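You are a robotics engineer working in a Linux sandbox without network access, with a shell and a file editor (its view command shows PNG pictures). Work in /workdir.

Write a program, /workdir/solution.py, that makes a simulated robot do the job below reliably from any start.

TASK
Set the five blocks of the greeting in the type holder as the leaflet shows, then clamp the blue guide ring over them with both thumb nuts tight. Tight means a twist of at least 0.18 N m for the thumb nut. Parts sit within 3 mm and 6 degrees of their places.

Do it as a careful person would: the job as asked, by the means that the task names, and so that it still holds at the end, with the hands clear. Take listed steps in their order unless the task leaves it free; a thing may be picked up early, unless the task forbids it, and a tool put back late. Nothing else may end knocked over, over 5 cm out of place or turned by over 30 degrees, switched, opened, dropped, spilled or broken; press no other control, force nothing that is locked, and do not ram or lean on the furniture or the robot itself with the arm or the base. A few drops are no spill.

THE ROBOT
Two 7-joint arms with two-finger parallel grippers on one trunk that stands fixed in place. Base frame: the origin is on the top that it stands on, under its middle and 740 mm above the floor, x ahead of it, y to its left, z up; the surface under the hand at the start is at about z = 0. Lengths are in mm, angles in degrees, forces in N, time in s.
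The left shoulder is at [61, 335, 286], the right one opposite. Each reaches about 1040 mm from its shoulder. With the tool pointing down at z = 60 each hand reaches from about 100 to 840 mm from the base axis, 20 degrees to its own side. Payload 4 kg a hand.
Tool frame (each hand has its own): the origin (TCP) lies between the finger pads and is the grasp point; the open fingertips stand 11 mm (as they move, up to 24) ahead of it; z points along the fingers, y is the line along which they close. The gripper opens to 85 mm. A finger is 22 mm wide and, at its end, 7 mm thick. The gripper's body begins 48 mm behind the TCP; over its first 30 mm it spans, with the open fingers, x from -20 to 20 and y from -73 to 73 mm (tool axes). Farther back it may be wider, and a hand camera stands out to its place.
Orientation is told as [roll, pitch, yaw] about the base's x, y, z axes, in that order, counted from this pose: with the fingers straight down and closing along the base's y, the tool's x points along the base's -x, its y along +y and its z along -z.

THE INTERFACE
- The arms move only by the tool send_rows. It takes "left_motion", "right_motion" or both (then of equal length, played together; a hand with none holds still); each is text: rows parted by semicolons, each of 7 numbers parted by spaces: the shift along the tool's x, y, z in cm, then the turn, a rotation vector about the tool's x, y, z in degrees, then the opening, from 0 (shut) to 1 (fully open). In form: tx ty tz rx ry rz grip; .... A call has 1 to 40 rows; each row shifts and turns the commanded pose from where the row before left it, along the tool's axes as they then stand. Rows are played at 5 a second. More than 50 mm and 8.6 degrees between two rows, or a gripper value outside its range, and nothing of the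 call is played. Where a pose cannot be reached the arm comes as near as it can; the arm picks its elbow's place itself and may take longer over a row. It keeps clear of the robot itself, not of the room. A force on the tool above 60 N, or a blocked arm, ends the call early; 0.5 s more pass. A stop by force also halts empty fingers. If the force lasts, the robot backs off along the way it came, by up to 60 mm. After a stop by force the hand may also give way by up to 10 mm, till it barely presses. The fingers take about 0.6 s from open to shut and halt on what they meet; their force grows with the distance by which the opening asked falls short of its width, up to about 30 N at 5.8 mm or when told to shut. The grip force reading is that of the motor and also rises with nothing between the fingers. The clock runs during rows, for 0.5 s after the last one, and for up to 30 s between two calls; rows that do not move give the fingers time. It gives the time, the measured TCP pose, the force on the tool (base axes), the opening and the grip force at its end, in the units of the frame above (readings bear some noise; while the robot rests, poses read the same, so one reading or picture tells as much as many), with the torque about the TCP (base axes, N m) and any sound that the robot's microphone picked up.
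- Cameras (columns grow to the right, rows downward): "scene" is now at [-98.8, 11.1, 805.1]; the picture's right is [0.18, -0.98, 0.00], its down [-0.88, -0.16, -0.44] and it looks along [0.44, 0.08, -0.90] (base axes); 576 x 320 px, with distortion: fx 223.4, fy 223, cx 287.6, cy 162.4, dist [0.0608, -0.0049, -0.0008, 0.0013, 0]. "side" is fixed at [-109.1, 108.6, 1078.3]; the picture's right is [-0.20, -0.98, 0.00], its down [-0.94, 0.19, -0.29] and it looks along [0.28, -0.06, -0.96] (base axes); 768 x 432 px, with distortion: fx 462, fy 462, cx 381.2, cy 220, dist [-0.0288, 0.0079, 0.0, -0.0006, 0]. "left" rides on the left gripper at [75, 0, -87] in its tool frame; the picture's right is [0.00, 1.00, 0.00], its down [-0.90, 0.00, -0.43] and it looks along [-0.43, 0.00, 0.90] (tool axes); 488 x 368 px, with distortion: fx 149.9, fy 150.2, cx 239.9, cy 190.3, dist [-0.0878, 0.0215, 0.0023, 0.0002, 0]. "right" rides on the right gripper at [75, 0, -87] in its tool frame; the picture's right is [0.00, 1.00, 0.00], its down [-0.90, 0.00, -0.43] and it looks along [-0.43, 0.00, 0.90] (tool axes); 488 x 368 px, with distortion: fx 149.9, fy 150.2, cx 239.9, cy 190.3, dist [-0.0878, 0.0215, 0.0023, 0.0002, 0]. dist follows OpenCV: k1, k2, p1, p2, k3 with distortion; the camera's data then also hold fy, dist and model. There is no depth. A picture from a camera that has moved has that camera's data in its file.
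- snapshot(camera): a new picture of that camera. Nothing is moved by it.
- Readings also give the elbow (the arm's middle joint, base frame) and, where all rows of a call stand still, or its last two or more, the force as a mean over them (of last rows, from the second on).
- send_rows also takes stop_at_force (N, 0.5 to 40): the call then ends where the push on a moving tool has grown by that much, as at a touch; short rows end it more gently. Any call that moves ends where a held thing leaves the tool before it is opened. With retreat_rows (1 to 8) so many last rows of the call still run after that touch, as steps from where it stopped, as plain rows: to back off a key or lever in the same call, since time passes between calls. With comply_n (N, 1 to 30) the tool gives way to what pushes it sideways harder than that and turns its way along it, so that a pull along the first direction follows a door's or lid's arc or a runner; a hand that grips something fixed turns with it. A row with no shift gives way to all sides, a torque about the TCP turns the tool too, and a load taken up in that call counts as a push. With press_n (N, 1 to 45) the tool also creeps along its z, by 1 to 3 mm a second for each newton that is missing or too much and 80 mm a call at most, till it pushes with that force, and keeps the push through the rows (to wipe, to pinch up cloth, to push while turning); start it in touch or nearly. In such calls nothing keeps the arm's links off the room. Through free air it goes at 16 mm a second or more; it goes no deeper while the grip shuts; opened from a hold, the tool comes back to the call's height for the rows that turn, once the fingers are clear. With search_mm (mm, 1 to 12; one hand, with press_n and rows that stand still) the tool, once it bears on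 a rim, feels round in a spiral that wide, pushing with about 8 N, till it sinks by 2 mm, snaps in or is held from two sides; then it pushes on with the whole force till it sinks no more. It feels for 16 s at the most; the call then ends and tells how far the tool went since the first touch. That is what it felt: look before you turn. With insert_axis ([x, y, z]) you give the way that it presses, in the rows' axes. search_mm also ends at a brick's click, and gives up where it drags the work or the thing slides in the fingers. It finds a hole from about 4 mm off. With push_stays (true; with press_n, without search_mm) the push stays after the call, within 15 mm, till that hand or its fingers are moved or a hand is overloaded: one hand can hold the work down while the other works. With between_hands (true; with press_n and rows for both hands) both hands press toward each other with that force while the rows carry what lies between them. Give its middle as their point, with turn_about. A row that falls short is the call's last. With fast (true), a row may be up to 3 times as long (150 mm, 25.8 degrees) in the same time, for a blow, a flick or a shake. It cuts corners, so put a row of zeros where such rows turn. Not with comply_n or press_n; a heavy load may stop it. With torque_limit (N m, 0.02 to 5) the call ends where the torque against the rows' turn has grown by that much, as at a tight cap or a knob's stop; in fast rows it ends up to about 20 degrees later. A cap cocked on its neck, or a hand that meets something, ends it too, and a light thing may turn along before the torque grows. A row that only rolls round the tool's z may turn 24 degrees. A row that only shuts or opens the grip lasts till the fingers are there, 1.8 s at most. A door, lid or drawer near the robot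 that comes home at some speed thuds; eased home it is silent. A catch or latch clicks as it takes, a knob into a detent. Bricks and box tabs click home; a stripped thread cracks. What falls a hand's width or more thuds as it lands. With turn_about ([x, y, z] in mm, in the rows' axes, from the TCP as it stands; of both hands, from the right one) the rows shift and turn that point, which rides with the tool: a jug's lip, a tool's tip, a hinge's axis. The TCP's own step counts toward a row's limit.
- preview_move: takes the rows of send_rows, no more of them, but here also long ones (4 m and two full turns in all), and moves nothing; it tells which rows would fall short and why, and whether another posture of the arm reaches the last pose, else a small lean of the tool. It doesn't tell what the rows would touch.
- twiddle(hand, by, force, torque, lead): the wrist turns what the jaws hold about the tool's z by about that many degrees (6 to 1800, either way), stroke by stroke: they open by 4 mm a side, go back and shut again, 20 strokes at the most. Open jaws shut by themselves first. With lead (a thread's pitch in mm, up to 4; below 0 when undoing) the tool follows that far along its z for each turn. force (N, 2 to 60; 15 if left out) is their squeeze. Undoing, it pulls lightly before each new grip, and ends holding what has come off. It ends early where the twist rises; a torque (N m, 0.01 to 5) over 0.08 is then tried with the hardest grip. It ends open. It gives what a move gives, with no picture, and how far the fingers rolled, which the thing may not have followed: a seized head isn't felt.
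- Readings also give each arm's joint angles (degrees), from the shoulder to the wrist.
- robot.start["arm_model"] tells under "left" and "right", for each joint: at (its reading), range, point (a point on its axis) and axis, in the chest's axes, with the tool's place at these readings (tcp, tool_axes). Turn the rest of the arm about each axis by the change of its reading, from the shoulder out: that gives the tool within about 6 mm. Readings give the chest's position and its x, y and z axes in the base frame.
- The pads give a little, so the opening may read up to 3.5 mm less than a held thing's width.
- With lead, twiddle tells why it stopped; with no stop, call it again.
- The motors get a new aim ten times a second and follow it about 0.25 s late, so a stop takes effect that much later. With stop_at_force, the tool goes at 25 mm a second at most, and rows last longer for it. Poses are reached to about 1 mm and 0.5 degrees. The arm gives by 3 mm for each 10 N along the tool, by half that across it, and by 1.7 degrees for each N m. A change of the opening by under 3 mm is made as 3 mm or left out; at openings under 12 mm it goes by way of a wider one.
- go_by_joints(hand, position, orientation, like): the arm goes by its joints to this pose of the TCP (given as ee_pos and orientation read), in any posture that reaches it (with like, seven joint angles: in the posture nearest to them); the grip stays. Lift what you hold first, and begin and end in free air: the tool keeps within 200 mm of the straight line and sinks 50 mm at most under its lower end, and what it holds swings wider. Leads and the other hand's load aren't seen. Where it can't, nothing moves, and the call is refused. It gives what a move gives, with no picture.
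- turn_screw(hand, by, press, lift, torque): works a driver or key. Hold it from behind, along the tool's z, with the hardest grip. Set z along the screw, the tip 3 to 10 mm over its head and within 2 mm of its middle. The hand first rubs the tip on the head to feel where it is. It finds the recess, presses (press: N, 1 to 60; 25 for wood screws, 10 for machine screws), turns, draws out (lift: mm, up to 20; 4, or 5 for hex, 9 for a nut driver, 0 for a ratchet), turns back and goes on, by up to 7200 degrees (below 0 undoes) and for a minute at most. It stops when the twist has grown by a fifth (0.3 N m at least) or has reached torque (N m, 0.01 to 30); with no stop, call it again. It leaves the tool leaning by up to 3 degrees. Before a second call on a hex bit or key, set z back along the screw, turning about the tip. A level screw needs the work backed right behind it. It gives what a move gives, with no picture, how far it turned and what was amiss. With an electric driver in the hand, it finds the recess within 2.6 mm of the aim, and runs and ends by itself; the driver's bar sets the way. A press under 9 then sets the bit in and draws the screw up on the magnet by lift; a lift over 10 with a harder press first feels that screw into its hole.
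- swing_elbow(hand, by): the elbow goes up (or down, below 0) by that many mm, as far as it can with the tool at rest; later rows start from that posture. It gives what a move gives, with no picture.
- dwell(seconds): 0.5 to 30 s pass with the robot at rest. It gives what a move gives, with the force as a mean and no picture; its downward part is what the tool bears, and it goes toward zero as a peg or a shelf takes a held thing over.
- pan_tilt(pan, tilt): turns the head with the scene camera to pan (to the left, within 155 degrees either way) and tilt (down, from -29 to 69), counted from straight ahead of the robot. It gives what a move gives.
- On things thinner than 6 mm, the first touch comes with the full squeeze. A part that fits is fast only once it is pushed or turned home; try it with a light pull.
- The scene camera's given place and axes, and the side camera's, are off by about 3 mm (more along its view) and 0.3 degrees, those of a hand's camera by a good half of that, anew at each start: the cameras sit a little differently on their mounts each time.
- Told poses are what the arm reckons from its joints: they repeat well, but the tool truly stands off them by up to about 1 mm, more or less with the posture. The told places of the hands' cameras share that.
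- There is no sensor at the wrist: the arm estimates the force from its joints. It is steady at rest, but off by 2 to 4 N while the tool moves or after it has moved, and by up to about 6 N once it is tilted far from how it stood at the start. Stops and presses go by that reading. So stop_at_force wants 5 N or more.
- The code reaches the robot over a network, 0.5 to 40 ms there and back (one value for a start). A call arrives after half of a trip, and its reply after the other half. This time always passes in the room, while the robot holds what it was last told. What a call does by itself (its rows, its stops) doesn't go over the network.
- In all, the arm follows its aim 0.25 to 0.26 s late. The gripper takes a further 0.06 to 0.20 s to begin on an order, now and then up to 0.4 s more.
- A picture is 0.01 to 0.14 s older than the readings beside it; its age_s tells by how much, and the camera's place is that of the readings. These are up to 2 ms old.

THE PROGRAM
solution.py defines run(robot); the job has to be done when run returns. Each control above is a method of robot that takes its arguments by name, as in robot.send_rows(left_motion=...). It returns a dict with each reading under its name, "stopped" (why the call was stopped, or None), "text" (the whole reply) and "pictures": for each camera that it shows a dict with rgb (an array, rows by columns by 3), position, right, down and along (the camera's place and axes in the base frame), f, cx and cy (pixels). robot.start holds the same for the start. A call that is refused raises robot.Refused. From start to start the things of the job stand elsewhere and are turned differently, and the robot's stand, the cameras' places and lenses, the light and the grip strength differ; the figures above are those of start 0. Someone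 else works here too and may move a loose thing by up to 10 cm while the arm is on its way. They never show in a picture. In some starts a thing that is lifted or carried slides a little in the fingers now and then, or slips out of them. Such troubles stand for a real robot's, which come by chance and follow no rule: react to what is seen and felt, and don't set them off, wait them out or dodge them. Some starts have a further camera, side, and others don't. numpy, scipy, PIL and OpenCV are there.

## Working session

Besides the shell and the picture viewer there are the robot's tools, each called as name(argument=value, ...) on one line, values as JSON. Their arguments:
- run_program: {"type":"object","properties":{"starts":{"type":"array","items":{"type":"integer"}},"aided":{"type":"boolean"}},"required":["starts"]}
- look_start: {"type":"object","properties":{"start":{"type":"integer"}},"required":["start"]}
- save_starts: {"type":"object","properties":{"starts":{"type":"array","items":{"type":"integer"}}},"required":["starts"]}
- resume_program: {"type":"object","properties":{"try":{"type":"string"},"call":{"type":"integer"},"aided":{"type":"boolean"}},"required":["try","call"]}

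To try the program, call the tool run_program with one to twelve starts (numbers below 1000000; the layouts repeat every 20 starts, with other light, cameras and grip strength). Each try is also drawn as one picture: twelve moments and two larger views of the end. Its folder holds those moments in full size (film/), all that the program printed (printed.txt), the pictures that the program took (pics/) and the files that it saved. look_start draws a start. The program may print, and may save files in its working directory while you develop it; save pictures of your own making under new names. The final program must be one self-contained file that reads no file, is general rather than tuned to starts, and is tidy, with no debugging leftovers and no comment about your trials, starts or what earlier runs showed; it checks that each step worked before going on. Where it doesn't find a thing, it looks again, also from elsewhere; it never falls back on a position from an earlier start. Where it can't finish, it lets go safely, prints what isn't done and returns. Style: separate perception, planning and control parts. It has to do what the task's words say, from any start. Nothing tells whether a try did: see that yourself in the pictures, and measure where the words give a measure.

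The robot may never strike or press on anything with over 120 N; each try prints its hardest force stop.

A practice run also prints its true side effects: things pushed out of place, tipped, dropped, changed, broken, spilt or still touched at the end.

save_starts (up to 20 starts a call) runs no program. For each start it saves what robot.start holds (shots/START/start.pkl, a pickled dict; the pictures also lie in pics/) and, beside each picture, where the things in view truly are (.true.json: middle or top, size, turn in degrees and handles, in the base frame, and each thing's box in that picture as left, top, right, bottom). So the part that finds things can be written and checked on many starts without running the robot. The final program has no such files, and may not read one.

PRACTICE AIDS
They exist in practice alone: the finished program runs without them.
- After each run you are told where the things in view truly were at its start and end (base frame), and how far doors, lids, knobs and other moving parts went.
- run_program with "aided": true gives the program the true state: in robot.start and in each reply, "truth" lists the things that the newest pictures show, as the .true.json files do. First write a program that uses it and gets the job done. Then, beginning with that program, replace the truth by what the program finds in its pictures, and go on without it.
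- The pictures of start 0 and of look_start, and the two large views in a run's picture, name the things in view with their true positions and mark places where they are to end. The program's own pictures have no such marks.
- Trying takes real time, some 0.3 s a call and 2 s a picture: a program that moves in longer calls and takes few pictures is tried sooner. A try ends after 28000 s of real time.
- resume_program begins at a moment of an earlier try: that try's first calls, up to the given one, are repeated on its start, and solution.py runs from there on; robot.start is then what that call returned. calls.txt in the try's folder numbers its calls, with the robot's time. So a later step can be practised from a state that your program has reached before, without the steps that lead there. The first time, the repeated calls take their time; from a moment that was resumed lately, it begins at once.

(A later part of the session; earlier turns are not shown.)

```bash
cd /workdir; ls; wc -l src/*; head -c 5000 runs/034_start38/printed.txt
```

```text
__pycache__
backup
build.sh
dev
pics
runs
shots
solution.py
src
start0
   216 src/a_base.py
   345 src/b_view.py
   300 src/c_block.py
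   152 src/d_scene.py
   196 src/d_stray.py
   407 src/e_world.py
   243 src/f_plan.py
   316 src/g_grasp.py
   208 src/m_arm.py
   190 src/n_cell.py
   345 src/o_skills.py
   232 src/z_job.py
  3150 total
== checkpoint 0 ('a',) real 0
   [3] preview right hand would fall short: row 11, 12, 13 (row 11: joint 1 at its end (1 is at the shoulder); short by 25.0 mm and 1.0 degrees; another posture of the arm reaches the last pose)
   [4] preview right hand would fall short: row 15, 16, 17 (row 15: joint 1 at its end (1 is at the shoulder); short by 30.0 mm and 1.0 degrees; another posture of the arm reaches the last pose)
   [5] preview right hand would fall short: row 14, 15, 16 (row 14: joint 1 at its end (1 is at the shoulder); short by 20.0 mm and 0.0 degrees; another posture of the arm reaches the last pose)
   [6] preview right hand would fall short: row 14, 15, 16 (row 14: joint 1 at its end (1 is at the shoulder); short by 24.0 mm and 0.0 degrees; another posture of the arm reaches the last pose)
   [7] preview right hand would fall short: row 18, 19, 20 (row 18: joint 1 at its end (1 is at the shoulder); short by 29.0 mm and 1.0 degrees; another posture of the arm reaches the last pose)
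   [7] no way to [ 297.03 -633.38  470.  ] yaw -172.00 tilt 180.00
   [8] preview right hand would fall short: row 11, 12, 13, 14 (row 11: joint 1 at its end (1 is at the shoulder); short by 34.0 mm and 0.0 degrees; another posture of the arm reaches the last pose)
   [9] preview right hand would fall short: row 14, 15, 16, 17, 18 (row 14: joint 1 at its end (1 is at the shoulder); short by 5.0 mm and 0.0 degrees; another posture of the arm reaches the last pose)
   [10] preview right hand would fall short: row 14, 15, 16, 17 (row 14: joint 1 at its end (1 is at the shoulder); short by 25.0 mm and 0.0 degrees; another posture of the arm reaches the last pose)
   [11] preview right hand would fall short: row 14, 15, 16, 17 (row 14: joint 1 at its end (1 is at the shoulder); short by 28.0 mm and 0.0 degrees; another posture of the arm reaches the last pose)
   [12] preview right hand would fall short: row 18, 19, 20, 21 (row 18: joint 1 at its end (1 is at the shoulder); short by 36.0 mm and 0.0 degrees; another posture of the arm reaches the last pose)
   [12] no way to [ 252.5  -663.42  470.  ] yaw -180.00 tilt 180.00
   [13] preview right hand would fall short: row 10, 11, 12, 13, 14 (row 10: joint 1 at its end (1 is at the shoulder); short by 4.0 mm and 0.0 degrees; another posture of the arm reaches the last pose)
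   [14] preview right hand would fall short: row 14, 15, 16, 17, 18, 19 (row 14: joint 1 at its end (1 is at the shoulder); short by 10.0 mm and 0.0 degrees; another posture of the arm reaches the last pose)
   [15] preview right hand would fall short: row 14, 15, 16, 17, 18, 19 (row 14: joint 1 at its end (1 is at the shoulder); short by 5.0 mm and 0.0 degrees; another posture of the arm reaches the last pose)
   [16] preview right hand would fall short: row 14, 15, 16, 17, 18, 19 (row 14: joint 1 at its end (1 is at the shoulder); short by 6.0 mm and 0.0 degrees; another posture of the arm reaches the last pose)
   [17] preview right hand would fall short: row 18, 19, 20, 21, 22, 23 (row 18: joint 1 at its end (1 is at the shoulder); short by 13.0 mm and 1.0 degrees; another posture of the arm reaches the last pose)
   [17] no way to [ 204.22 -686.97  470.  ] yaw 172.00 tilt 180.00
   [18] preview right hand would fall short: row 10, 11, 12, 13, 14, 15 (row 10: joint 1 at its end (1 is at the shoulder); short by 9.0 mm and 0.0 degrees; another posture of the arm reaches the last pose)
   [19] preview right hand would fall short: row 14, 15, 16, 17, 18, 19 (row 14: joint 1 at its end (1 is at the shoulder); short by 20.0 mm and 1.0 degrees; another posture of the arm reaches the last pose)
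   [20] preview right hand would fall short: row 14, 15, 16, 17, 18, 19 (row 14: joint 1 at its end (1 is at the shoulder); short by 13.0 mm and 0.0 degrees; another posture of the arm reaches the last pose)
   [21] preview right hand would fall short: row 14, 15, 16, 17, 18, 19, 20 (row 14: joint 1 at its end (1 is at the shoulder); short by 13.0 mm and 1.0 degrees; another posture of the arm reaches the last pose)
   [22] preview right hand would fall short: row 18, 19, 20, 21, 22, 23 (row 18: joint 1 at its end (1 is at the shoulder); short by 24.0 mm and 1.0 degrees; another posture of the arm reaches the last pose)
   [22] no way to [ 153.14 -703.56  470.  ] yaw 164.00 tilt 180.00
   [23] preview right hand would fall short: row 10, 11, 12, 13, 14, 15, 16 (row 10: joint 1 at its end (1 is at the shoulder); short by 15.0 mm and 1.0 degrees; another posture of the arm reaches the last pose)
   [24] preview right hand would fall short: row 14, 15, 16, 17, 18, 19, 20 (row 14: joint 1 at its end (1 is at the shoulder); short by 28.0 mm and 1.0 degrees; another posture of the arm reaches the last pose)
   [25] preview right hand would fall short: row 14, 15, 16, 17, 18, 19, 20 (row 14: joint 1 at its end (1 is at the shoulder); short by 20.0 mm and 1.0 degrees; another posture of the arm reaches the last pose)
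   [26] previ
```

```bash
cd /workdir; cat src/m_arm.py
```

```text
# ======================================================================================
# Control: one arm
# ======================================================================================

TOUCH_FORCE = 5.0
MAX_ROWS = 40
JOINT_SIGNS = {"right": np.ones(7), "left": np.array([-1.0, 1.0, -1.0, 1.0, -1.0, 1.0, -1.0])}


class Setback(Exception):
    """A step has not worked; it can be begun again."""


class GiveUp(Exception):
    """The job cannot be finished."""


@dataclass
class Load:
    kind: str
    grasp: Grasp
    hold: Pose              # the thing in the tool's frame
    astray: bool


class Arm:
    """Moves one hand, and keeps track of the pose that it is told (aim) and the one that it has (pose).
    The camera's told place has the TCP a little off its reading (bias); sideways, the camera's is what counts."""

    def __init__(self, robot, side):
        self.robot, self.side = robot, side
        self.bias = np.zeros(3)
        self.read(robot.start)
        camera = View(robot.start["pictures"][side]).told
        self.bias = camera.p - self.pose(CAMERA_AT)
        self.camera_to_tool = camera.inverse() @ self.pose.shifted(self.bias)
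        self.read(robot.start)
        self.aim = self.pose
        self.asked_opening = FULL_OPENING
        self.mount = None
        self.load = None
        self.parked = False

    def read(self, reply):
        def reading(name):
            return np.array(reply[f"{self.side}_{name}"], float)

        turned = Rotation.from_euler("xyz", reading("orientation"), degrees=True).as_matrix()
        self.pose = Pose(reading("ee_pos") + self.bias * SIDEWAYS, turned @ TOOL_DOWN)
        self.opening = float(reading("grip_width"))
        self.elbow, self.joints = reading("elbow"), reading("joint angles") * JOINT_SIGNS[self.side]
        self.stopped = reply["stopped"] or ""
        self.reply = reply  #dbg

    @property
    def wrist(self):
        """The wrist's turn, counted on from the real angle of the last joint."""
        turned = self.joints[6] + self.joints[4] * np.cos(np.radians(self.joints[5]))
        return turned + wrap(polar(self.side, self.aim)[3] - turned)

    @property
    def is_turned_over(self):
        """Whether the shoulder is in a posture from which the elbow cannot come straight up."""
        return self.joints[1] < 0 or abs(self.joints[2]) > 110

    @property
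    def load_points(self):
        return self.load.hold(outline_points(self.load.kind)) if self.load else None

    def solids(self):
        return arm_solids(self.side, self.pose, self.elbow)

    def snapshot(self):
        view = View(self.robot.snapshot(camera=self.side)["pictures"][self.side], opening=self.opening)
        view.tool = (view.told @ self.camera_to_tool).shifted(-UP * self.bias[2])
        self.bias = self.bias + 0.2 * np.clip(view.tool.p - self.pose.p, -0.5, 0.5)
        note("bias", self.bias, view.tool.p - self.pose.p)  #dbg
        return view if self.mount is None else view.remount(self.mount)

    def motion(self, poses):
        steps = (a.inverse() @ b for a, b in zip([self.aim, *poses], poses))
        rows = (" ".join(f"{v:.4f}" for v in (*step.p / 10, *turn_vector(step.R), self.asked_opening / FULL_OPENING)) for step in steps)
        return {self.side + "_motion": ";".join(rows)}

    def can_follow(self, poses):
        stride = -(-len(poses) // MAX_ROWS)
        try:
            text = self.robot.preview_move(**self.motion(poses[::-stride][::-1]))["text"]
        except self.robot.Refused:
            return False
        if "fall short" in text: note("preview", text[:300])  #dbg
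        return "fall short" not in text

    def follow(self, poses, **options):
        """Go through the poses, one row each. Tells whether the last was reached without a touch."""
        self.parked = False
        for first in range(0, len(poses), MAX_ROWS):
            part, begin = poses[first:first + MAX_ROWS], self.aim
            self.read(self.robot.send_rows(**self.motion(part), **options))
            self.aim = part[-1]
            if self.stopped:
                self.take_stop(begin)
                return False
            miss = self.aim.step_to(self.pose)
            if np.linalg.norm(miss[:3]) > 12 or np.linalg.norm(miss[3:]) > 5:
                self.aim = self.pose
                raise Setback("the arm fell short")
        return True

    def take_stop(self, begin):
        """Find the aim after a stop. Anything but a touch that was asked for is a setback."""
        way = self.aim.p - begin.p
        if "row's line" in self.stopped and np.linalg.norm(way) > 0.01:
            self.aim = self.aim.shifted(way * (way @ (self.pose.p - self.aim.p)) / (way @ way))
            return
        self.aim = self.pose
        raise Setback(self.stopped)

    def steps(self, start, goal, step, angle=6.0):
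        way = start.step_to(goal)
        count = max(1, int(np.ceil(max(np.linalg.norm(way[:3]) / step, np.linalg.norm(way[3:]) / angle))))
        return [start.nudged(way * (i + 1) / count) for i in range(count)]

    def through(self, *goals, step=12.0, angle=6.0):
        """Straight from goal to goal."""
        poses = [pose for a, b in zip([self.aim, *goals], goals) for pose in self.steps(a, b, step, angle)]
        self.follow(poses + poses[-1:])

    def lower(self, by, slow=8.0, force=TOUCH_FORCE, step=1.5, way=UP):
        """Straight down, the last part slowly, till something is felt. Tells whether it was.
        The force reading is coarse, so only a stop that comes again at the same height counts."""
        goal, last = self.aim.shifted(-way * by), np.inf
        while self.aim.p[2] > goal.p[2] + 0.3:
            brake = goal.shifted(way * min(slow, self.aim.p[2] - goal.p[2]))
            poses = self.steps(self.aim, brake, 5.0) + self.steps(brake, goal, step)
            if self.follow(poses, stop_at_force=force):
                return False
            if last - self.pose.p[2] < 0.8:
                return True
            last = self.pose.p[2]
        return True

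    def settle(self, goal, tolerance=0.4, tries=3):
        """Come down onto a pose from just above it, and again till the reading agrees with it."""
        self.through(goal.shifted(UP * 4), goal)
        for _ in range(tries - 1):
            miss = self.pose.step_to(goal)
            if np.hypot(*miss[:2]) < tolerance and abs(miss[5]) < 0.7 * tolerance:
                break
            aim = self.aim.nudged(0.7 * miss)
            self.through(aim.shifted(UP * 4), aim)
        note("settle", self.pose.step_to(goal).round(2))  #dbg

    def grip(self, opening):
        self.asked_opening = float(np.clip(opening, 0, FULL_OPENING))
        self.follow([self.aim] * 2)

    def travel(self, goal, obstacles):
        """Go to a pose on a way that is clear of the obstacles. Tells whether there was one."""
        for _ in range(2):
            self.trust_reading()
            ways = routes(self.side, self.aim, self.wrist, goal, self.opening, obstacles, self.load_points)
            poses = next(filter(self.can_follow, itertools.islice(ways, 5)), None)
            if poses is None:
                note("no way to", ps(goal))  #dbg
                return False
            self.follow(poses + poses[-1:])
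            if np.linalg.norm(self.pose.p - goal.p) < 2.5:
                break
        self.raise_elbow()
        return True

    def trust_reading(self):
        """In free air the hand is where it is told to be; what stops have left uncertain ends here."""
        miss = self.aim.step_to(self.pose)
        if np.linalg.norm(miss[:3]) > 1.6 or np.linalg.norm(miss[3:]) > 0.8:
            self.aim = self.pose

    def wind(self, point, wrist):
        """Bring the upright hand to a point near by, and turn it till the wrist stands so."""
        self.through(*(upright(self.side, point, turned) for turned in np.linspace(self.wrist, wrist, 4)[1:]), angle=8.0)

    def twiddle(self, by, torque):
        """Turn what is between the fingers along its thread. Gives the twist that stopped that, or zero."""
        self.read(self.robot.twiddle(hand=self.side, by=by, lead=THREAD_PITCH * float(np.sign(by)), torque=torque))
        self.aim, self.asked_opening = self.pose, self.opening
        note("twiddle", self.pose.p, self.opening, self.reply["t"], [line for line in self.reply["text"].split("\n") if "rolled" in line or "strokes" in line], self.joints.round())  #dbg
        slipped = re.search(r"about ([\d.]+) N m", self.stopped)
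        return torque if "torque asked for" in self.stopped else float(slipped[1]) if slipped else 0.0

    def straighten(self):
        """High above the table: go by the joints into the posture with the elbow up."""
        arm = Posture(self.side, [self.aim])
        joints = np.r_[bearing(arm.outward[0]), arm.slant, 0.0, self.joints[3], np.ravel(arm.wrist_angles)] * JOINT_SIGNS[self.side]
        orientation = Rotation.from_matrix(self.aim.R @ TOOL_DOWN).as_euler("xyz", degrees=True)
        position = self.aim.p - self.bias * SIDEWAYS
        self.read(self.robot.go_by_joints(hand=self.side, position=position.tolist(), orientation=orientation.tolist(), like=joints.tolist()))
        note("straightened", joints.round(), self.joints)  #dbg
        self.trust_reading()

    def raise_elbow(self):
        highest = Posture(self.side, [self.pose]).elbows[0]
        if np.linalg.norm(highest - self.elbow) > 110 and highest[2] - self.elbow[2] > 12:
            self.read(self.robot.swing_elbow(hand=self.side, by=float(min(highest[2] - self.elbow[2], 400.0))))
            note("elbow", highest.round(), self.elbow, self.joints)  #dbg
            self.trust_reading()
```

```bash
cd /workdir; cat src/n_cell.py; cat src/f_plan.py
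```

```text
# ======================================================================================
# Control: both arms and the cameras
# ======================================================================================

def hover(arm, tool, opening):
    """The pose above this one at which the hand and its load pass over everything."""
    return raised(tool, opening, SAFE_HEIGHT, arm.load_points, UP if arm.load else way_out(tool))


class Cell:
    """Lets one arm work while the other is out of the way, and keeps the picture of the world fresh."""

    def __init__(self, robot):
        self.robot = robot
        self.arms = {side: Arm(robot, side) for side in ARM_AXIS}
        self.fixed_cameras = [name for name in robot.start["pictures"] if name not in ARM_AXIS]
        self.head = robot.start["head pan, tilt"]
        self.world = None
        self.last_side = None

    def fixed_views(self):
        return [View(self.robot.snapshot(camera=name)["pictures"][name]) for name in self.fixed_cameras]

    def head_views(self):
        """Pictures of the scene camera with the head turned to both sides."""
        for pan in (self.head[0] + 30, self.head[0] - 30):
            self.robot.pan_tilt(pan=float(pan), tilt=60.0)
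            yield View(self.robot.snapshot(camera="scene")["pictures"]["scene"])
        self.robot.pan_tilt(pan=float(self.head[0]), tilt=float(min(self.head[1], 68.9)))

    def find_room(self):
        views = [View(picture) for picture in self.robot.start["pictures"].values()]
        leaflet = find_leaflet(views) or find_leaflet(views + list(self.head_views()))
        if leaflet is None:
            raise GiveUp("the leaflet is not to be seen")
        self.world = World(leaflet)
        for view in views:
            self.world.observe_table(view)

    def obstacles(self, arm):
        return solids(self.world) + self.arms[other(arm.side)].solids()

    def travel(self, arm, goals):
        """Go to the first of the poses that there is a way to. The other arm moves aside if it hangs over it."""
        idle = self.arms[other(arm.side)]
        for goal in itertools.islice(goals, 6):
            claimed = arm_solids(arm.side, goal, Posture(arm.side, [goal]).elbows[0])
            if clearances(idle.side, [idle.aim], FULL_OPENING, claimed).min() < ARM_GAP:
                self.park(idle, claimed)
            if arm.travel(goal, self.obstacles(arm)):
                return True
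        return False

    def park(self, arm, claimed=()):
        """Bring an arm up and out of the way; also out of the room that the other arm has claimed."""
        if claimed or not arm.parked:
            poses = parking_poses(arm.side, arm.aim, arm.wrist, self.world, self.obstacles(arm), claimed)
            if any(arm.travel(pose, self.obstacles(arm)) for pose in itertools.islice(poses, 6)):
                arm.parked = True
                if arm.is_turned_over:
                    arm.straighten()

    def park_both(self):
        for side in sorted(ARM_AXIS, key=lambda side: side != self.last_side):
            self.park(self.arms[side])

    def use(self, side):
        self.park(self.arms[other(side)])
        if self.arms[side].is_turned_over and not self.arms[side].load:
            self.park(self.arms[side])
        self.last_side = side
        return self.arms[side]

    def look(self, arm):
        view = arm.snapshot()
        log_view(view)  #dbg
        if arm.load:
            view.hide([(view.tool @ arm.load.hold)(points) for points in hulls(arm.load.kind)])
        self.world.observe(view, arm.load and arm.load.kind)
        return view

    def overview(self, wide=False):
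        self.park_both()
        for view in self.fixed_views() + (list(self.head_views()) if wide else []):
            self.world.observe(view)

    def inspect(self, point, side=None, wrist=None, aside=30.0):
        """Take a close picture of a point. Gives the view, or None."""
        def unhandiness(name):
            distance = apart(point, ARM_AXIS[name])
            return not 170 < distance < 760, self.arms[name].mount is None, name != self.last_side, abs(distance - HANDY_RADIUS)

        for name in [side] if side else sorted(ARM_AXIS, key=unhandiness):
            arm = self.arms[name]
            poses = list(itertools.islice(viewpoints(name, arm.aim, arm.wrist, point, self.world, wrist, aside), 0, 40, 7))
            if not poses:
                continue
            if arm.load:
                poses = [hover(arm, pose, arm.opening) for pose in poses]
            elif arm.asked_opening < FULL_OPENING:
                arm.grip(FULL_OPENING)
            if self.travel(self.use(name), poses):
                return self.look(arm)
        return None

    def views_round(self, point, side=None, wrist=None):
        """Close pictures of a point: a steep one, and then one from each of three sides."""
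        steep = self.inspect(point, side, wrist)
        if steep:
            yield steep
            arm = self.arms[self.last_side]
            wrists = (110, 0, -110) if arm.wrist > 0 else (-110, 0, 110)
            yield from filter(None, (self.inspect(point, arm.side, turned, 85.0) for turned in wrists))

    def examine(self, point, views):
        views = list(views)
        if len(views) > 1:
            self.world.sort_out(views, point)

    def follow_hints(self, visits):
        """Look closely at the things that have only been seen from afar, the likeliest first. Yields after each."""
        world = self.world

        def hints():
            return [t for t in world.things if t.view is None and t.kind != "rest" and not t.placed and world.on_table(t.pose.p, -20.0)]

        def dullness(hint):
            here = self.arms[self.last_side].pose.p if self.last_side else world.leaflet.p
            interest = min(hint.sureness, 1.5) + 2.5 * hint.astray + {"holder": 5.0, "ring": 1.5}.get(hint.kind, 0.0)
            return hint.visits + apart(hint.pose.p, here) / 500 + apart(hint.pose.p, world.leaflet.p) // 600 - interest

        for _ in range(30):
            hint = min((t for t in hints() if t.visits < visits), key=dullness, default=None)
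            if hint is None:
                return
            note("hint", hint.kind, hint.pose.p.round(), hint.visits, round(hint.sureness, 2), hint.astray)  #dbg
            point = hint.pose.p
            views = self.views_round(point, wrist=(None, 100, -100, 0)[hint.visits % 4])
            hint.visits += 1
            steep = next(views, None)
            if steep and world.holder and world.holder.view is steep and self.arms[self.last_side].mount is None:
                self.calibrate(self.arms[self.last_side])
            if steep and hint in hints() and hint.kind != "holder" and (world.fallen or hint.visits > 2):
                self.examine(point, [steep, *views])
            yield

    def ways_to_look(self):
        """Looks from ever more places. Yields after each."""
        yield from self.follow_hints(1 if self.world.fallen else 2)
        self.overview()
        yield from self.follow_hints(3)
        if self.world.holder:
            self.examine(self.world.holder.pose.p, self.views_round(self.world.holder.pose.p))
            yield
        self.world.forget(self.world.fallen)
        self.overview(wide=True)
        yield from self.follow_hints(4)
        for depth, sign in ((90, 1), (260, -1), (430, 1)):
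            for along in np.linspace(-380, 380, 5) * sign:
                point = self.world.leaflet((along, -depth, 0))
                if self.world.on_table(point, 0.0) and self.inspect(point):
                    yield
                    yield from self.follow_hints(3)

    def search(self):
        """Look till the holder and all the parts are accounted for. A stray is cleared first, as it may hide the rest."""
        world = self.world

        def suffices():
            return not world.missing or world.strays and "holder" not in world.missing

        if not suffices() and not any(suffices() for _ in self.ways_to_look()):
            raise GiveUp(f"not found: {', '.join(world.missing)}")
        if not world.missing:
            world.forget([t for t in world.things if t.kind in PARTS and not t.placed and t.view is None])

    def calibrate(self, arm):
        """Learn how the camera sits on the hand from three views of the holder."""
        wrists = (100, 0, -100) if arm.wrist > 0 else (-100, 0, 100)
        views = list(filter(None, (self.inspect(self.world.holder.pose.p, arm.side, wrist) for wrist in wrists)))
        if len(views) > 1:
            mount, fit = fit_mount(views, holder_shape, level_at(self.world.holder.pose, 0.0))
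            note("mount", mount, ps(fit.pose), round(fit.share, 2), fit.count)  #dbg
            if fit.share > 0.65 and np.abs(mount[:3]).max() < 7:
                arm.mount = mount
                self.world.move_holder(fit.pose, views[-1])
                return
        raise Setback("the holder could not be measured")


# ======================================================================================
# Planning: where a hand can be
# ======================================================================================

UPPER_ARM, FOREARM = 420.8, 314.3
WRIST_LIMIT = 152.0         # of the wrist's turn; beyond it the arm has to swing its elbow out
LEAST_SLANT = 9.0           # of the upper arm; where it stands upright, the shoulder may turn over
HANDY_RADIUS = 460.0        # from an arm's foot, where it has the most freedom
TURNING_RADIUS = 490.0      # from there on the hand can lean far to both sides
SAFE_HEIGHT = 54.0          # everything on the table is lower than this
ARM_GAP = 45.0              # between a parked hand and the arm that works

TABLE = Solid(Pose((0, 0, -100)), (3000, 3000, 100), margin=1.0)
ROBOT_SOLIDS = [Solid.rod((0, 0, 0), (0, 0, 60), 47), Solid(Pose((0, 0, 80)), (42, 22, 25), margin=2.5),
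                Solid.rod((-5, 0, 100), (-120, 0, 700), 22), Solid.rod((-130, 0, 700), (-130, 0, 950), 120),
                *(Solid.rod((*axis, 0), (*axis, SHOULDER_Z + 55), 52, 6.0) for axis in ARM_AXIS.values())]


def room_solids(leaflet):
    """The leaflet, the wall behind it, the room that chairs may take up at the table, and the parts of the robot that stand still."""
    half, top = LEAFLET_WIDTH / 2 + 8, LEAFLET_HEIGHT * np.array([0, LEAFLET_LEAN, 1])
    slope = Pose(top / 2, turn((-np.degrees(np.arctan(LEAFLET_LEAN)), 0, 0)))
    return ROBOT_SOLIDS + [
        Solid(leaflet @ slope @ Pose((0, 35, 0)), (half, 35, np.linalg.norm(top) / 2), margin=7.0),
        Solid(leaflet @ Pose((0, (top[1] + LEAFLET_DEPTH) / 2, top[2] / 2)), (half, (LEAFLET_DEPTH - top[1]) / 2, top[2] / 2), margin=10.0),
        Solid(leaflet @ Pose((0, LEAFLET_DEPTH + 1000, 0)), (3000, 1000, 3000), margin=15.0),
        Solid(leaflet @ Pose((0, -TABLE_FRONT - 1010, 0)), (3000, 1000, 300))]


def solids(world, but=(), margin=2.5):
    return [TABLE] + room_solids(world.leaflet) + [s for t in world.things if t not in but for s in thing_solids(t, margin)]


@lru_cache(maxsize=None)
def hand_balls(opening):
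    """Balls (x, y, z, radius) in the tool's frame that fill the hand."""
    half, tip = opening / 2, finger_reach(opening)
    finger = [(x, half + 3.5, tip - back, 3.5) for x in (-7.5, 0, 7.5) for back in (3.5, 11, 19, 27, 35)]
    finger += [(x, half + out, tip - back, 3.5) for x in (-7, 0, 7) for out, back in ((9, 9), (9, 16), (10.5, 23), (13, 30))]
    for x in (-7, 7):
        finger += [(x, half + 18, tip - 48, 12), (x, 35 + 0.3 * opening, -52, 13), (x, 45 + 0.18 * opening, -72 - 0.15 * opening, 14)]
    finger += [(0, 15, -68, 22), (60, 25, -152, 30)]
    body = [(0, 0, z, 44) for z in (-110, -150, -190, -230, -270, -310)] + [(82, 0, -100, 21), (52, 0, -113, 14)]
    return np.array(finger + [(x, -y, z, r) for x, y, z, r in finger] + body, float)


def outline_points(kind):
    """Points on the outside of a thing, in its own frame."""
    if kind == "ring":
        rim = [RING_OUTER * heading(a) for a in range(0, 360, 20)]
        tabs = [(s * x, y, 0) for s in (1, -1) for x in (52, 63, TAB_END) for y in (-TAB_WIDTH / 2, 0, TAB_WIDTH / 2)]
        return np.array(rim + tabs) - UP * RING_THICK
    if kind == "holder":
        return Edges.rectangle(*PLATE, 7.0, BRIGHT, 0.0, 8.0).points
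    return np.vstack([corners(kind) * [x, 1, 1] for x in (1.0, 0.5, 0.0)])


class Posture:
    """How an arm stands with its elbow up, for each of some tool poses."""

    def __init__(self, side, poses):
        self.axes = np.array([pose.R for pose in poses])
        self.wrists = np.array([pose.p for pose in poses]) - WRIST_TO_TCP * self.axes[..., 2]
        shoulder = np.r_[ARM_AXIS[side], SHOULDER_Z]
        way = self.wrists - shoulder
        self.stretch, self.radius = np.linalg.norm(way, axis=1), np.hypot(way[:, 0], way[:, 1]) + 1e-9
        self.outward = way * SIDEWAYS / self.radius[:, None]
        spread = np.arccos(np.clip((UPPER_ARM ** 2 + self.stretch ** 2 - FOREARM ** 2) / (2 * UPPER_ARM * self.stretch), -1, 1))
        slant = np.arctan2(self.radius, way[:, 2]) - spread
        self.elbows = shoulder + UPPER_ARM * (self.outward * np.sin(slant)[:, None] + np.outer(np.cos(slant), UP))
        self.slant = np.degrees(slant)

    @cached_property
    def wrist_angles(self):
        """The last three joints, as the right arm counts them: the forearm's roll, the wrist's bend and the wrist's turn."""
        def angle(a, b, axis):
            return np.degrees(np.arctan2((np.cross(a, b) * axis).sum(1), (a * b).sum(1)))

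        forearm, along = (self.wrists - self.elbows) / FOREARM, self.axes[..., 2]
        hinge = np.cross(forearm, along)
        bend = np.degrees(np.arccos(np.clip((forearm * along).sum(1), -1, 1)))
        return angle(np.cross(UP, self.outward), hinge, -forearm), bend, angle(hinge, -self.axes[..., 1], -along)

    def is_possible(self, spare=0.0, least_slant=LEAST_SLANT):
        roll, bend, _ = self.wrist_angles
        return bool(np.all((self.stretch > 246 + spare) & (self.stretch < 724 - spare) & (self.radius > 150) & (self.slant > least_slant)
                           & (bend > 8) & (bend < 112) & (np.abs(roll) < 110)))


def arm_solids(side, tool, elbow):
    wrist = tool((0, 0, -WRIST_TO_TCP))
    return [Solid.rod((*ARM_AXIS[side], SHOULDER_Z), elbow, 60), Solid.rod(elbow, wrist, 55), Solid.rod(wrist, tool((0, 0, 25)), 85)]


def clearances(side, poses, opening, obstacles, load=None):
    """For each pose and solid, the room between the solid and the hand, the forearm and the points of a load."""
    balls = hand_balls(round(opening))
    if load is not None:
        balls = np.vstack([balls, np.c_[load, np.ones(len(load))]])
    arm = Posture(side, poses)
    points = np.concatenate([[pose(balls[:, :3]) for pose in poses], np.stack([arm.elbows, (arm.elbows + arm.wrists) / 2], 1)], 1)
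    radii = np.r_[balls[:, 3], 58.0, 45.0]
    return np.array([(solid.distance(points) - radii).min(1) for solid in obstacles]).T


def polar(side, pose):
    """A tool pose as the wrist's radius and azimuth about the arm's foot, the tool's height, the wrist's turn and the lean.
    The turn is about the last joint's angle: zero with the camera on the side away from the foot."""
    yaw, lean = pose.yaw_and_lean()
    way = (pose.p - WRIST_TO_TCP * pose.R[:, 2])[:2] - ARM_AXIS[side]
    return np.array([np.hypot(*way), bearing(way), pose.p[2], wrap(yaw + 180.0 - bearing(way)), lean[0], lean[1]])


def from_polar(side, radius, azimuth, z, wrist, *lean):
    pose = Pose.tool((*ARM_AXIS[side], z), wrist + azimuth - 180.0, (*lean, 0.0))
    return pose.shifted(radius * heading(azimuth) + WRIST_TO_TCP * pose.R[:, 2] * SIDEWAYS)


def upright(side, point, wrist):
    """The tool pointing straight down at a point, with the wrist turned so."""
    return Pose.tool(point, wrist + bearing(point[:2] - ARM_AXIS[side]) - 180.0)


def strain(side, pose):
    """How awkward a pose is for the arm; infinite if it is out of reach."""
    arm = Posture(side, [pose])
    wrist, stretch = abs(arm.wrist_angles[2][0]), arm.stretch[0]
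    if wrist > WRIST_LIMIT or not arm.is_possible(4.0) or abs(polar(side, pose)[3] - arm.wrist_angles[2][0]) > 90:
        return np.inf
    return (wrist / WRIST_LIMIT) ** 4 + 0.2 * wrist / WRIST_LIMIT + max(0.0, 280 - stretch, stretch - 680) / 60


def way_out(tool):
    """The steepest way up on which the fingers keep their distance from a thing between them, for 1 mm of height."""
    way = UP - tool.R[2, 1] * tool.R[:, 1]
    return way / way[2]


def can_lower(side, pose, opening, obstacles, height=45.0):
    """Whether the hand can come straight down into this pose."""
    poses = [pose.shifted(way_out(pose) * height * share) for share in (0.0, 0.2, 0.5, 1.0)]
    return all(Posture(side, part).is_possible() and clearances(side, part, opening, obstacles).min() > 0 for part in (poses[:1], poses[1:]))


def lowest_point(pose, opening, load=None):
    balls = hand_balls(round(opening))
    lowest = (pose(balls[:, :3])[:, 2] - balls[:, 3]).min()
    return lowest if load is None else min(lowest, pose(load)[:, 2].min())


def raised(pose, opening, height, load=None, way=UP):
    """The pose, moved up or down till the lowest point of the hand and its load is at this height."""
    return pose.shifted(way * (height - lowest_point(pose, opening, load)))


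# ======================================================================================
# Planning: ways from pose to pose
# ======================================================================================

def leg_size(a, b):
    """The number of rows that a leg between two polar places takes at full speed."""
    d = b - a
    tilt = np.hypot(d[4], d[5])
    length = np.linalg.norm([d[0], d[2], np.radians(d[1]) * max(a[0], b[0])]) + np.radians(tilt) * WRIST_TO_TCP
    return max(length / 44.0, (abs(d[1] + d[3]) + tilt) / 8.0, abs(d[1]) / 6.0, abs(d[3]) / 9.0)


def eased(size):
    """Shares of a leg, one for each row, that begin and end slowly."""
    count = int(np.ceil(size)) + 3
    speeds = np.minimum(np.minimum(np.arange(1, count + 1), np.arange(count, 0, -1)) / 3.0, 1.0)
    return np.cumsum(speeds) / speeds.sum()


def routes(side, start, wrist, goal, opening, obstacles, load=None):
    """Lists of poses that lead from start to goal clear of the obstacles, the shortest first."""
    a, b = polar(side, start), polar(side, goal)
    a[3] = wrist
    at_ends = clearances(side, [start, goal], opening, obstacles, load)
    if at_ends[1].min() < -2.0:
        return
    needed = np.minimum(at_ends.min(0) - 1.0, 7.0)
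    least_slant = min(LEAST_SLANT, *Posture(side, [start, goal]).slant) - 1.0
    tried = []
    for lift in (0.0, 25.0, 60.0, 130.0, 250.0):
        level = min(a[2], b[2]) + lift
        first, last = (np.r_[end[:2], max(end[2], level), end[3:]] for end in (a, b))
        tried.append((lift, [a, first, last, b]))
        for radius in (a[0], b[0], 290.0, 380.0, 480.0, 600.0):
            tried.append((lift, [a, first, np.r_[radius, first[1:]], np.r_[radius, last[1:]], last, b]))
            for shares in ((0, 0), (0.5, 0.5), (1, 1), (0, 1), (1, 0)):
                via = np.r_[radius, first[1:3] + (last - first)[1:3] * shares]
                tried.append((lift, [a, first, np.r_[via, a[3:]], np.r_[via, b[3:]], last, b]))
    legs = [(lift, [(p, q) for p, q in zip(stops, stops[1:]) if np.abs(q - p).max() > 0.01]) for lift, stops in tried]
    seen = set()
    for _, way in sorted(legs, key=lambda w: w[0] / 8 + sum(leg_size(*leg) + 2 for leg in w[1])):
        key = np.round(way).tobytes()
        if key in seen:
            continue
        seen.add(key)
        probes = [from_polar(side, *(p + s * (q - p))) for p, q in way for s in np.linspace(0, 1, int(3 * leg_size(p, q)) + 3)[1:]]
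        if not probes:
            yield [goal]
        elif Posture(side, probes).is_possible(-6.0, least_slant) and np.all(clearances(side, probes, opening, obstacles, load) > needed):
            yield [from_polar(side, *(p + s * (q - p))) for p, q in way for s in eased(leg_size(p, q) * (1.0 if load is None else 1.5))]


def parking_poses(side, start, wrist, world, obstacles, claimed=()):
    """Poses high up, the farthest from the head's view of the work first; at last also such with little room.
    They keep away from the solids that the other arm has claimed."""
    sight = np.linspace(0.4, 1.0, 4)[:, None] * world.leaflet((0, -200, 0))

    def pose_at(azimuth, turned):
        return from_polar(side, 385.0, azimuth, 470.0, turned, 0.0, 0.0)

    def cost(azimuth):
        return 0.5 * abs(azimuth - polar(side, start)[1]) - min(620.0, *(apart(pose_at(azimuth, 0.0).p, point) for point in sight))

    for room, azimuth in itertools.product((45.0, 15.0), sorted(np.arange(-100.0, 101.0, 8.0), key=cost)):
        poses = (pose_at(azimuth, turned) for turned in sorted(np.arange(-120.0, 121.0, 30.0), key=lambda turned: abs(turned - wrist)))
        needed = [room] * len(obstacles) + [ARM_GAP + 5.0] * len(claimed)
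        yield from itertools.islice((pose for pose in poses if np.all(clearances(side, [pose], FULL_OPENING, [*obstacles, *claimed]) > needed)), 1)


def viewpoints(side, start, wrist, point, world, wanted=None, aside=30.0):
    """Poses from which the hand's camera has a close view of a point, the handiest first. `wanted` is the
    wrist's turn, and `aside` how far the camera is to stand off the plumb line through the point."""
    azimuth = bearing(point[:2] - ARM_AXIS[side])
    options = []
    for turned, off, lean, lift in itertools.product(np.arange(-135.0, 136.0, 22.5), (85.0, 65.0, 40.0, 5.0, -35.0), (0, 15, -15, 30, -30), (0, 40, 90)):
        pose = Pose.tool(point * SIDEWAYS, turned + azimuth - 180.0, lean * heading(azimuth + 90))
        pose = raised(pose @ Pose((off - CAMERA_AT[0], 0, -SAFE_HEIGHT)), FULL_OPENING, SAFE_HEIGHT + lift)
        slant = abs(off - aside) / 40 + abs(lean) / 12 + lift / 25
        fancy = abs(turned - wrist) / 120 if wanted is None else abs(turned - wanted) / 12
        options.append((slant + fancy + apart(pose.p, start.p) / 400 + (abs(turned) / WRIST_LIMIT) ** 4, pose))
    obstacles = solids(world)
    for _, pose in sorted(options, key=lambda o: o[0]):
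        sight = np.linspace(pose(CAMERA_AT), point, 12)[:8]
        if strain(side, pose) < np.inf and clearances(side, [pose], FULL_OPENING, obstacles).min() > 6 \
                and all(solid.distance(sight).min() > 35 for solid in ROBOT_SOLIDS):
            yield pose
```

```bash
cd /workdir; cat src/z_job.py; head -20 runs/034_start38/calls.txt; grep -v "preview\|no way" runs/034_start38/printed.txt | head -40
```

```text
# ======================================================================================
# The job
# ======================================================================================

PATIENCE = 24               # steps in a row that may go by without one more part in its seat


class Job:
    """Takes one step after another, each chosen by what is known at the time."""

    def __init__(self, robot):
        self.cell = Cell(robot)
        self.troubles = (Setback, robot.Refused)
        self.main = None            # the side of the arm that fills the holder
        self.checked = True         # whether the holder has been looked into since a hand was last busy with a part

    @property
    def world(self):
        return self.cell.world

    @property
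    def to_do(self):
        return self.world.to_do if self.world else PARTS

    def run(self):
        try:
            self.work()
            outcome = "Done: the greeting is set, and the ring is clamped with both nuts tight."
        except GiveUp as reason:
            outcome = f"Not done: {', '.join(self.to_do)} ({reason})."
        finally:
            self.wind_up()
        print(outcome)

    def work(self):
        fewest, idle = len(PARTS), 0
        while idle < PATIENCE:
            checkpoint(self)  #dbg
            try:
                self.recover()
                if self.checked and not self.to_do:
                    return
                self.step()
            except self.troubles as trouble:
                print("Trying again:", trouble)
            idle += 1
            if len(self.to_do) < fewest:
                fewest, idle, self.world.shunned = len(self.to_do), 0, []
        raise GiveUp("too many setbacks")

    def step(self):
        if self.main is None:
            return self.prepare()
        self.cell.search()
        self.world.free_covered_seats()
        if self.world.strays:
            return self.clear(max(self.world.strays, key=urgency))
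        if not self.checked:
            return self.check_holder()
        if not is_workable(self.main, self.world.holder.pose, self.world):
            return self.shift_holder()
        if self.cell.arms[self.main].mount is None:
            return self.cell.calibrate(self.cell.use(self.main))
        if not self.world.free_studs:
            return self.retighten(min(self.world.unsecured, key=lambda nut: nut.visits))
        return self.deliver(self.to_do[0])

    def prepare(self):
        """Find all the things, and choose the arm that fills the holder and the way round that the greeting stands."""
        if self.world is None:
            self.cell.find_room()
        self.cell.overview()
        self.cell.search()
        holder = self.world.holder
        options = [(side, holder.pose @ Pose.level((0, 0, 0), yaw)) for side in ARM_AXIS for yaw in (0, 180)]
        self.main, holder.pose = min(options, key=lambda option: burden(*option, self.world))
        report(self.world)  #dbg

    def check_holder(self):
        """See that all that has been put into the holder sits right."""
        if self.world.unsecured:
            views = list(itertools.islice(self.cell.views_round(self.world.holder.pose.p, self.main), 2))
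            if self.world.holder.view not in views:
                raise Setback("the holder could not be looked into")
            self.world.check_placed(views)
        self.checked = not self.world.fallen

    def shift_holder(self):
        move = holder_slide(self.main, self.main, self.world) or holder_slide(other(self.main), self.main, self.world)
        if move is None:
            raise GiveUp("the holder stands where no hand can fill it")
        arm = self.cell.use(move.side)
        if self.approach(arm, move):
            self.checked = False
            slide_holder(self.cell, arm, move)

    def clear(self, stray):
        move = clearing_move(self.main, stray, self.world)
        if move is None:
            stray.doubt()
            self.world.shunned = []
            raise Setback(f"no hand can take the {stray.kind} as it lies")
        self.carry_out(move)

    def deliver(self, kind):
        moves = list(filter(None, (next_move(self.main, thing, self.world) for thing in self.world.all(kind))))
        if moves:
            self.carry_out(max(moves, key=lambda move: move.final))
        else:
            self.world.one(kind).astray = True

    def approach(self, arm, move):
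        """Bring the open hand over a thing and look. Gives the thing if it still lies as planned."""
        thing, grasp, planned = move.thing, move.grasp, move.thing.pose
        arm.grip(grasp.opening)
        if not self.cell.travel(arm, [hover(arm, planned @ grasp.tool, grasp.opening)]):
            self.world.shunned.append(planned @ grasp.tool)
            raise Setback(f"no way to the {thing.kind}")
        if thing.astray:
            return thing
        view = self.cell.look(arm)
        if thing in self.world.things and thing.view is not view:
            view = self.cell.inspect(planned.p, arm.side)
        for found in self.world.all(thing.kind):
            turned = 0.0 if thing.kind == "nut" else wrap(found.pose.yaw - planned.yaw)
            if view and found.view is view and apart(found.pose.p, planned.p) < 8 and abs(turned) < 8:
                ignored = [found] + [t for t in self.world.things if t.placed and thing.kind == "holder"]
                return found if can_lower(arm.side, found.pose @ grasp.tool, grasp.opening, solids(self.world, ignored, 1.5)) else None
        if thing.view is not view:
            thing.view = None
        return None

    def carry_out(self, move):
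        note("move", move.thing.kind, move.side, move.final, move.thing.astray, move.grasp.turns_left, "from", ps(move.thing.pose), "to", ps(move.target), "tool", ps(move.thing.pose @ move.grasp.tool), move.grasp.width)  #dbg
        seat = self.world.holder.pose.inverse() @ move.target
        arm = self.cell.use(move.side)
        thing = self.approach(arm, move)
        if thing is None:
            return
        self.pick_up(arm, thing, move)
        if not move.final:
            return set_down(self.cell, arm, [move.target])
        bring_to_holder(self.cell, arm, seat)
        self.seat(arm, thing.kind, self.world.holder.pose @ seat)

    def pick_up(self, arm, thing, move):
        if move.final or thing.astray:
            self.checked = False
        try:
            take(arm, thing, move.grasp)
        except Setback:
            self.world.shunned.append(thing.pose @ move.grasp.tool)
            thing.doubt()
            raise
        self.world.forget([thing])
        for stray in self.world.things:
            if stray.astray:
                stray.doubt()
        if move.final:
            arm.load.hold = measure_load(arm, arm.snapshot(), 3.0) or arm.load.hold
        lift_clear(arm)
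        check_grip(arm)

    def seat(self, arm, kind, target):
        """Put the held part into its seat. The last block is pressed home, and a nut is tightened."""
        thing = Thing(kind, target, placed=True)
        if kind == "nut":
            thing.pose, thing.loose = start_nut(arm, target), True
        elif kind == "ring":
            seat_ring(arm, target)
        elif kind == "lovely":
            seat_last_block(self.cell, arm, Slot(arm, self.world.holder.pose))
        else:
            alone = not any(self.world.one(name, placed=True) for name, (_, y) in SLOTS.items() if y == SLOTS[kind][1])
            seat_outer_block(arm, Slot(arm, self.world.holder.pose), alone)
        self.world.things.append(thing)
        if kind == "lovely" and feel_top(arm, target(UP * BLOCK_HEIGHT / 2)) > 2.5:
            thing.doubt()
        if kind == "nut":
            self.tighten(arm, thing)

    def tighten(self, arm, nut):
        """The nut between the fingers has to be felt right down on the ring, or it comes off again."""
        self.checked = False
        nut.visits += 1
        tight = turn_tight(arm, nut.pose)
        if feel_top(arm, nut.pose(UP * NUT_HEIGHT / 2)) > 2.5:
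            reach_round(self.cell, arm, nut.pose)
            unscrew(arm, nut.pose)
            self.world.forget([nut])
            raise Setback("the nut does not go right down")
        nut.loose = not tight

    def retighten(self, nut):
        if nut.visits > 3:
            raise GiveUp("a nut could not be felt to be tight")
        arm = self.cell.use(self.main)
        self.checked = False
        reach_round(self.cell, arm, nut.pose)
        self.tighten(arm, nut)

    def recover(self):
        """Bring the hands up clear and empty. What has slipped out of one is looked for where it fell."""
        for arm in self.cell.arms.values():
            if arm.load and arm.load.kind == "holder":
                self.world.move_holder(level_at(release(arm), 0.0), None)
            if arm.load:
                arm.grip(0.0)
                if arm.opening < 4.0:
                    self.world.things.append(Thing(arm.load.kind, level_at(arm.pose @ arm.load.hold, 8.0), astray=True))
                    arm.load, self.checked = None, False
            lift_clear(arm)
            if arm.load:
                set_down(self.cell, arm)

    def wind_up(self):
        """End with the hands empty and out of the way. With no better place, a load is let go on what is under it."""
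        for in_place in (False, False, True) if self.world else ():
            try:
                for arm in self.cell.arms.values():
                    if arm.load and in_place:
                        arm.lower(lowest_point(arm.aim, arm.opening, arm.load_points) + 3.0, 50.0)
                        release(arm)
                self.recover()
                self.cell.park_both()
                return
            except self.troubles as trouble:
                print("While clearing up:", trouble)


def run(robot):
    Job(robot).run()
1 0.8 s preview_move
2 5.9 s send_rows
3 6.0 s preview_move
4 6.0 s preview_move
5 6.0 s preview_move
6 6.0 s preview_move
7 6.1 s preview_move
8 6.1 s preview_move
9 6.1 s preview_move
10 6.2 s preview_move
11 6.2 s preview_move
12 6.2 s preview_move
13 6.3 s preview_move
14 6.3 s preview_move
15 6.3 s preview_move
16 6.3 s preview_move
17 6.4 s preview_move
18 6.4 s preview_move
19 6.4 s preview_move
20 6.5 s preview_move
== checkpoint 0 ('a',) real 0
   [34] hint holder [ 216. -170.    0.] 0 1.72 False
   [127] elbow [ 152. -205.  677.] [ 115.  -175.   673.9] [-115.7  -22.5 -159.2  142.4  -25.4   18.1  -87.3]
   [128] bias [-0.53 -0.59  0.36] [ 0.35 -0.19  0.32]
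   [128] view [ 202. -138.   65.]
   [128] holder fit [ 220.82 -171.91   -0.53] yaw -0.37 tilt 0.01 0.98 198 34
   [128] identify [310. -71.  12.] 753 [('a', 0.177), ('nut', 0.08)]
   [161] bias [-0.47 -0.6   0.34] [ 0.3  -0.06 -0.11]
   [161] view [ 208. -139.   65.]
   [161] holder fit [ 220.82 -171.78   -0.57] yaw -0.40 tilt 0.01 0.98 196 34
   [161] track nut [ 0.  0. -0.] 0.074
   [194] bias [-0.39 -0.62  0.32] [ 0.4 -0.1 -0.1]
   [194] view [ 228. -165.   65.]
   [194] holder fit [ 216.86 -172.58   -0.45] yaw -0.38 tilt 0.02 0.95 115 24
   [194] track nut [-3.3 -0.4  0. ] 0.102
   [194] identify [ 305. -256.   12.] 753 [('a', 0.29), ('nut', 0.064)]
   [227] bias [-0.33 -0.62  0.35] [ 0.3  -0.02  0.15]
   [227] view [ 249. -185.   65.]
   [227] holder fit [ 219.8  -176.34   -0.39] yaw -0.46 tilt 0.05 0.99 201 33
   [227] track nut [ 1.2 -3.6 -0. ] 0.076
   [227] mount [ 1.33  1.97 -0.64 -0.07 -0.01 -0.11] [ 219.35 -173.75   -0.02] yaw -0.29 tilt 0.07 0.98 512
   [227] hint ring [ 392. -292.   18.] 0 0.0 False
   [260] elbow [ 258. -328.  657.] [ 258.9 -274.1  652.9] [-169.1  -29.  -160.9  125.5  -19.6   28.4  120.1]
   [261] bias [-0.3  -0.62  0.34] [ 0.16  0.01 -0.06]
   [261] view [ 396. -326.   65.]
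   [261] ring fit [ 394.81 -306.33   18.27] yaw -92.05 tilt 0.46 1.0 199 25 32 32.0
   [261] track nut [ 3.  -1.6  0. ] 0.051
   [261] hint unknown [232.  34.  12.] 0 2.0 False
   [294] bias [-0.31 -0.56  0.37] [-0.05  0.27  0.15]
   [294] view [263.  20.  65.]
   [294] identify [119. -37.  12.] 958 [('day', 0.108), ('heart', 0.288)]
   [294] sureness day 0.54
   [294] identify [232.  30.  12.] 1134 [('lovely', 0.064), ('heart', 0.24)]
   [294] sureness lovely 0.77
   [294] hint unknown [383.  88.  12.] 0 2.0 False
   [327] bias [-0.38 -0.58  0.42] [-0.37 -0.1   0.23]
   [327] view [411.  66.  65.]
   [327] identify [353. 174.  12.] 788 [('have', 0.066), ('heart', 0.288)]
   [327] sureness have 0.98
   [327] identify [382.  84.  12.] 464 [('heart', 0.055), ('a', 0.225), ('nut', 0.293)]
```

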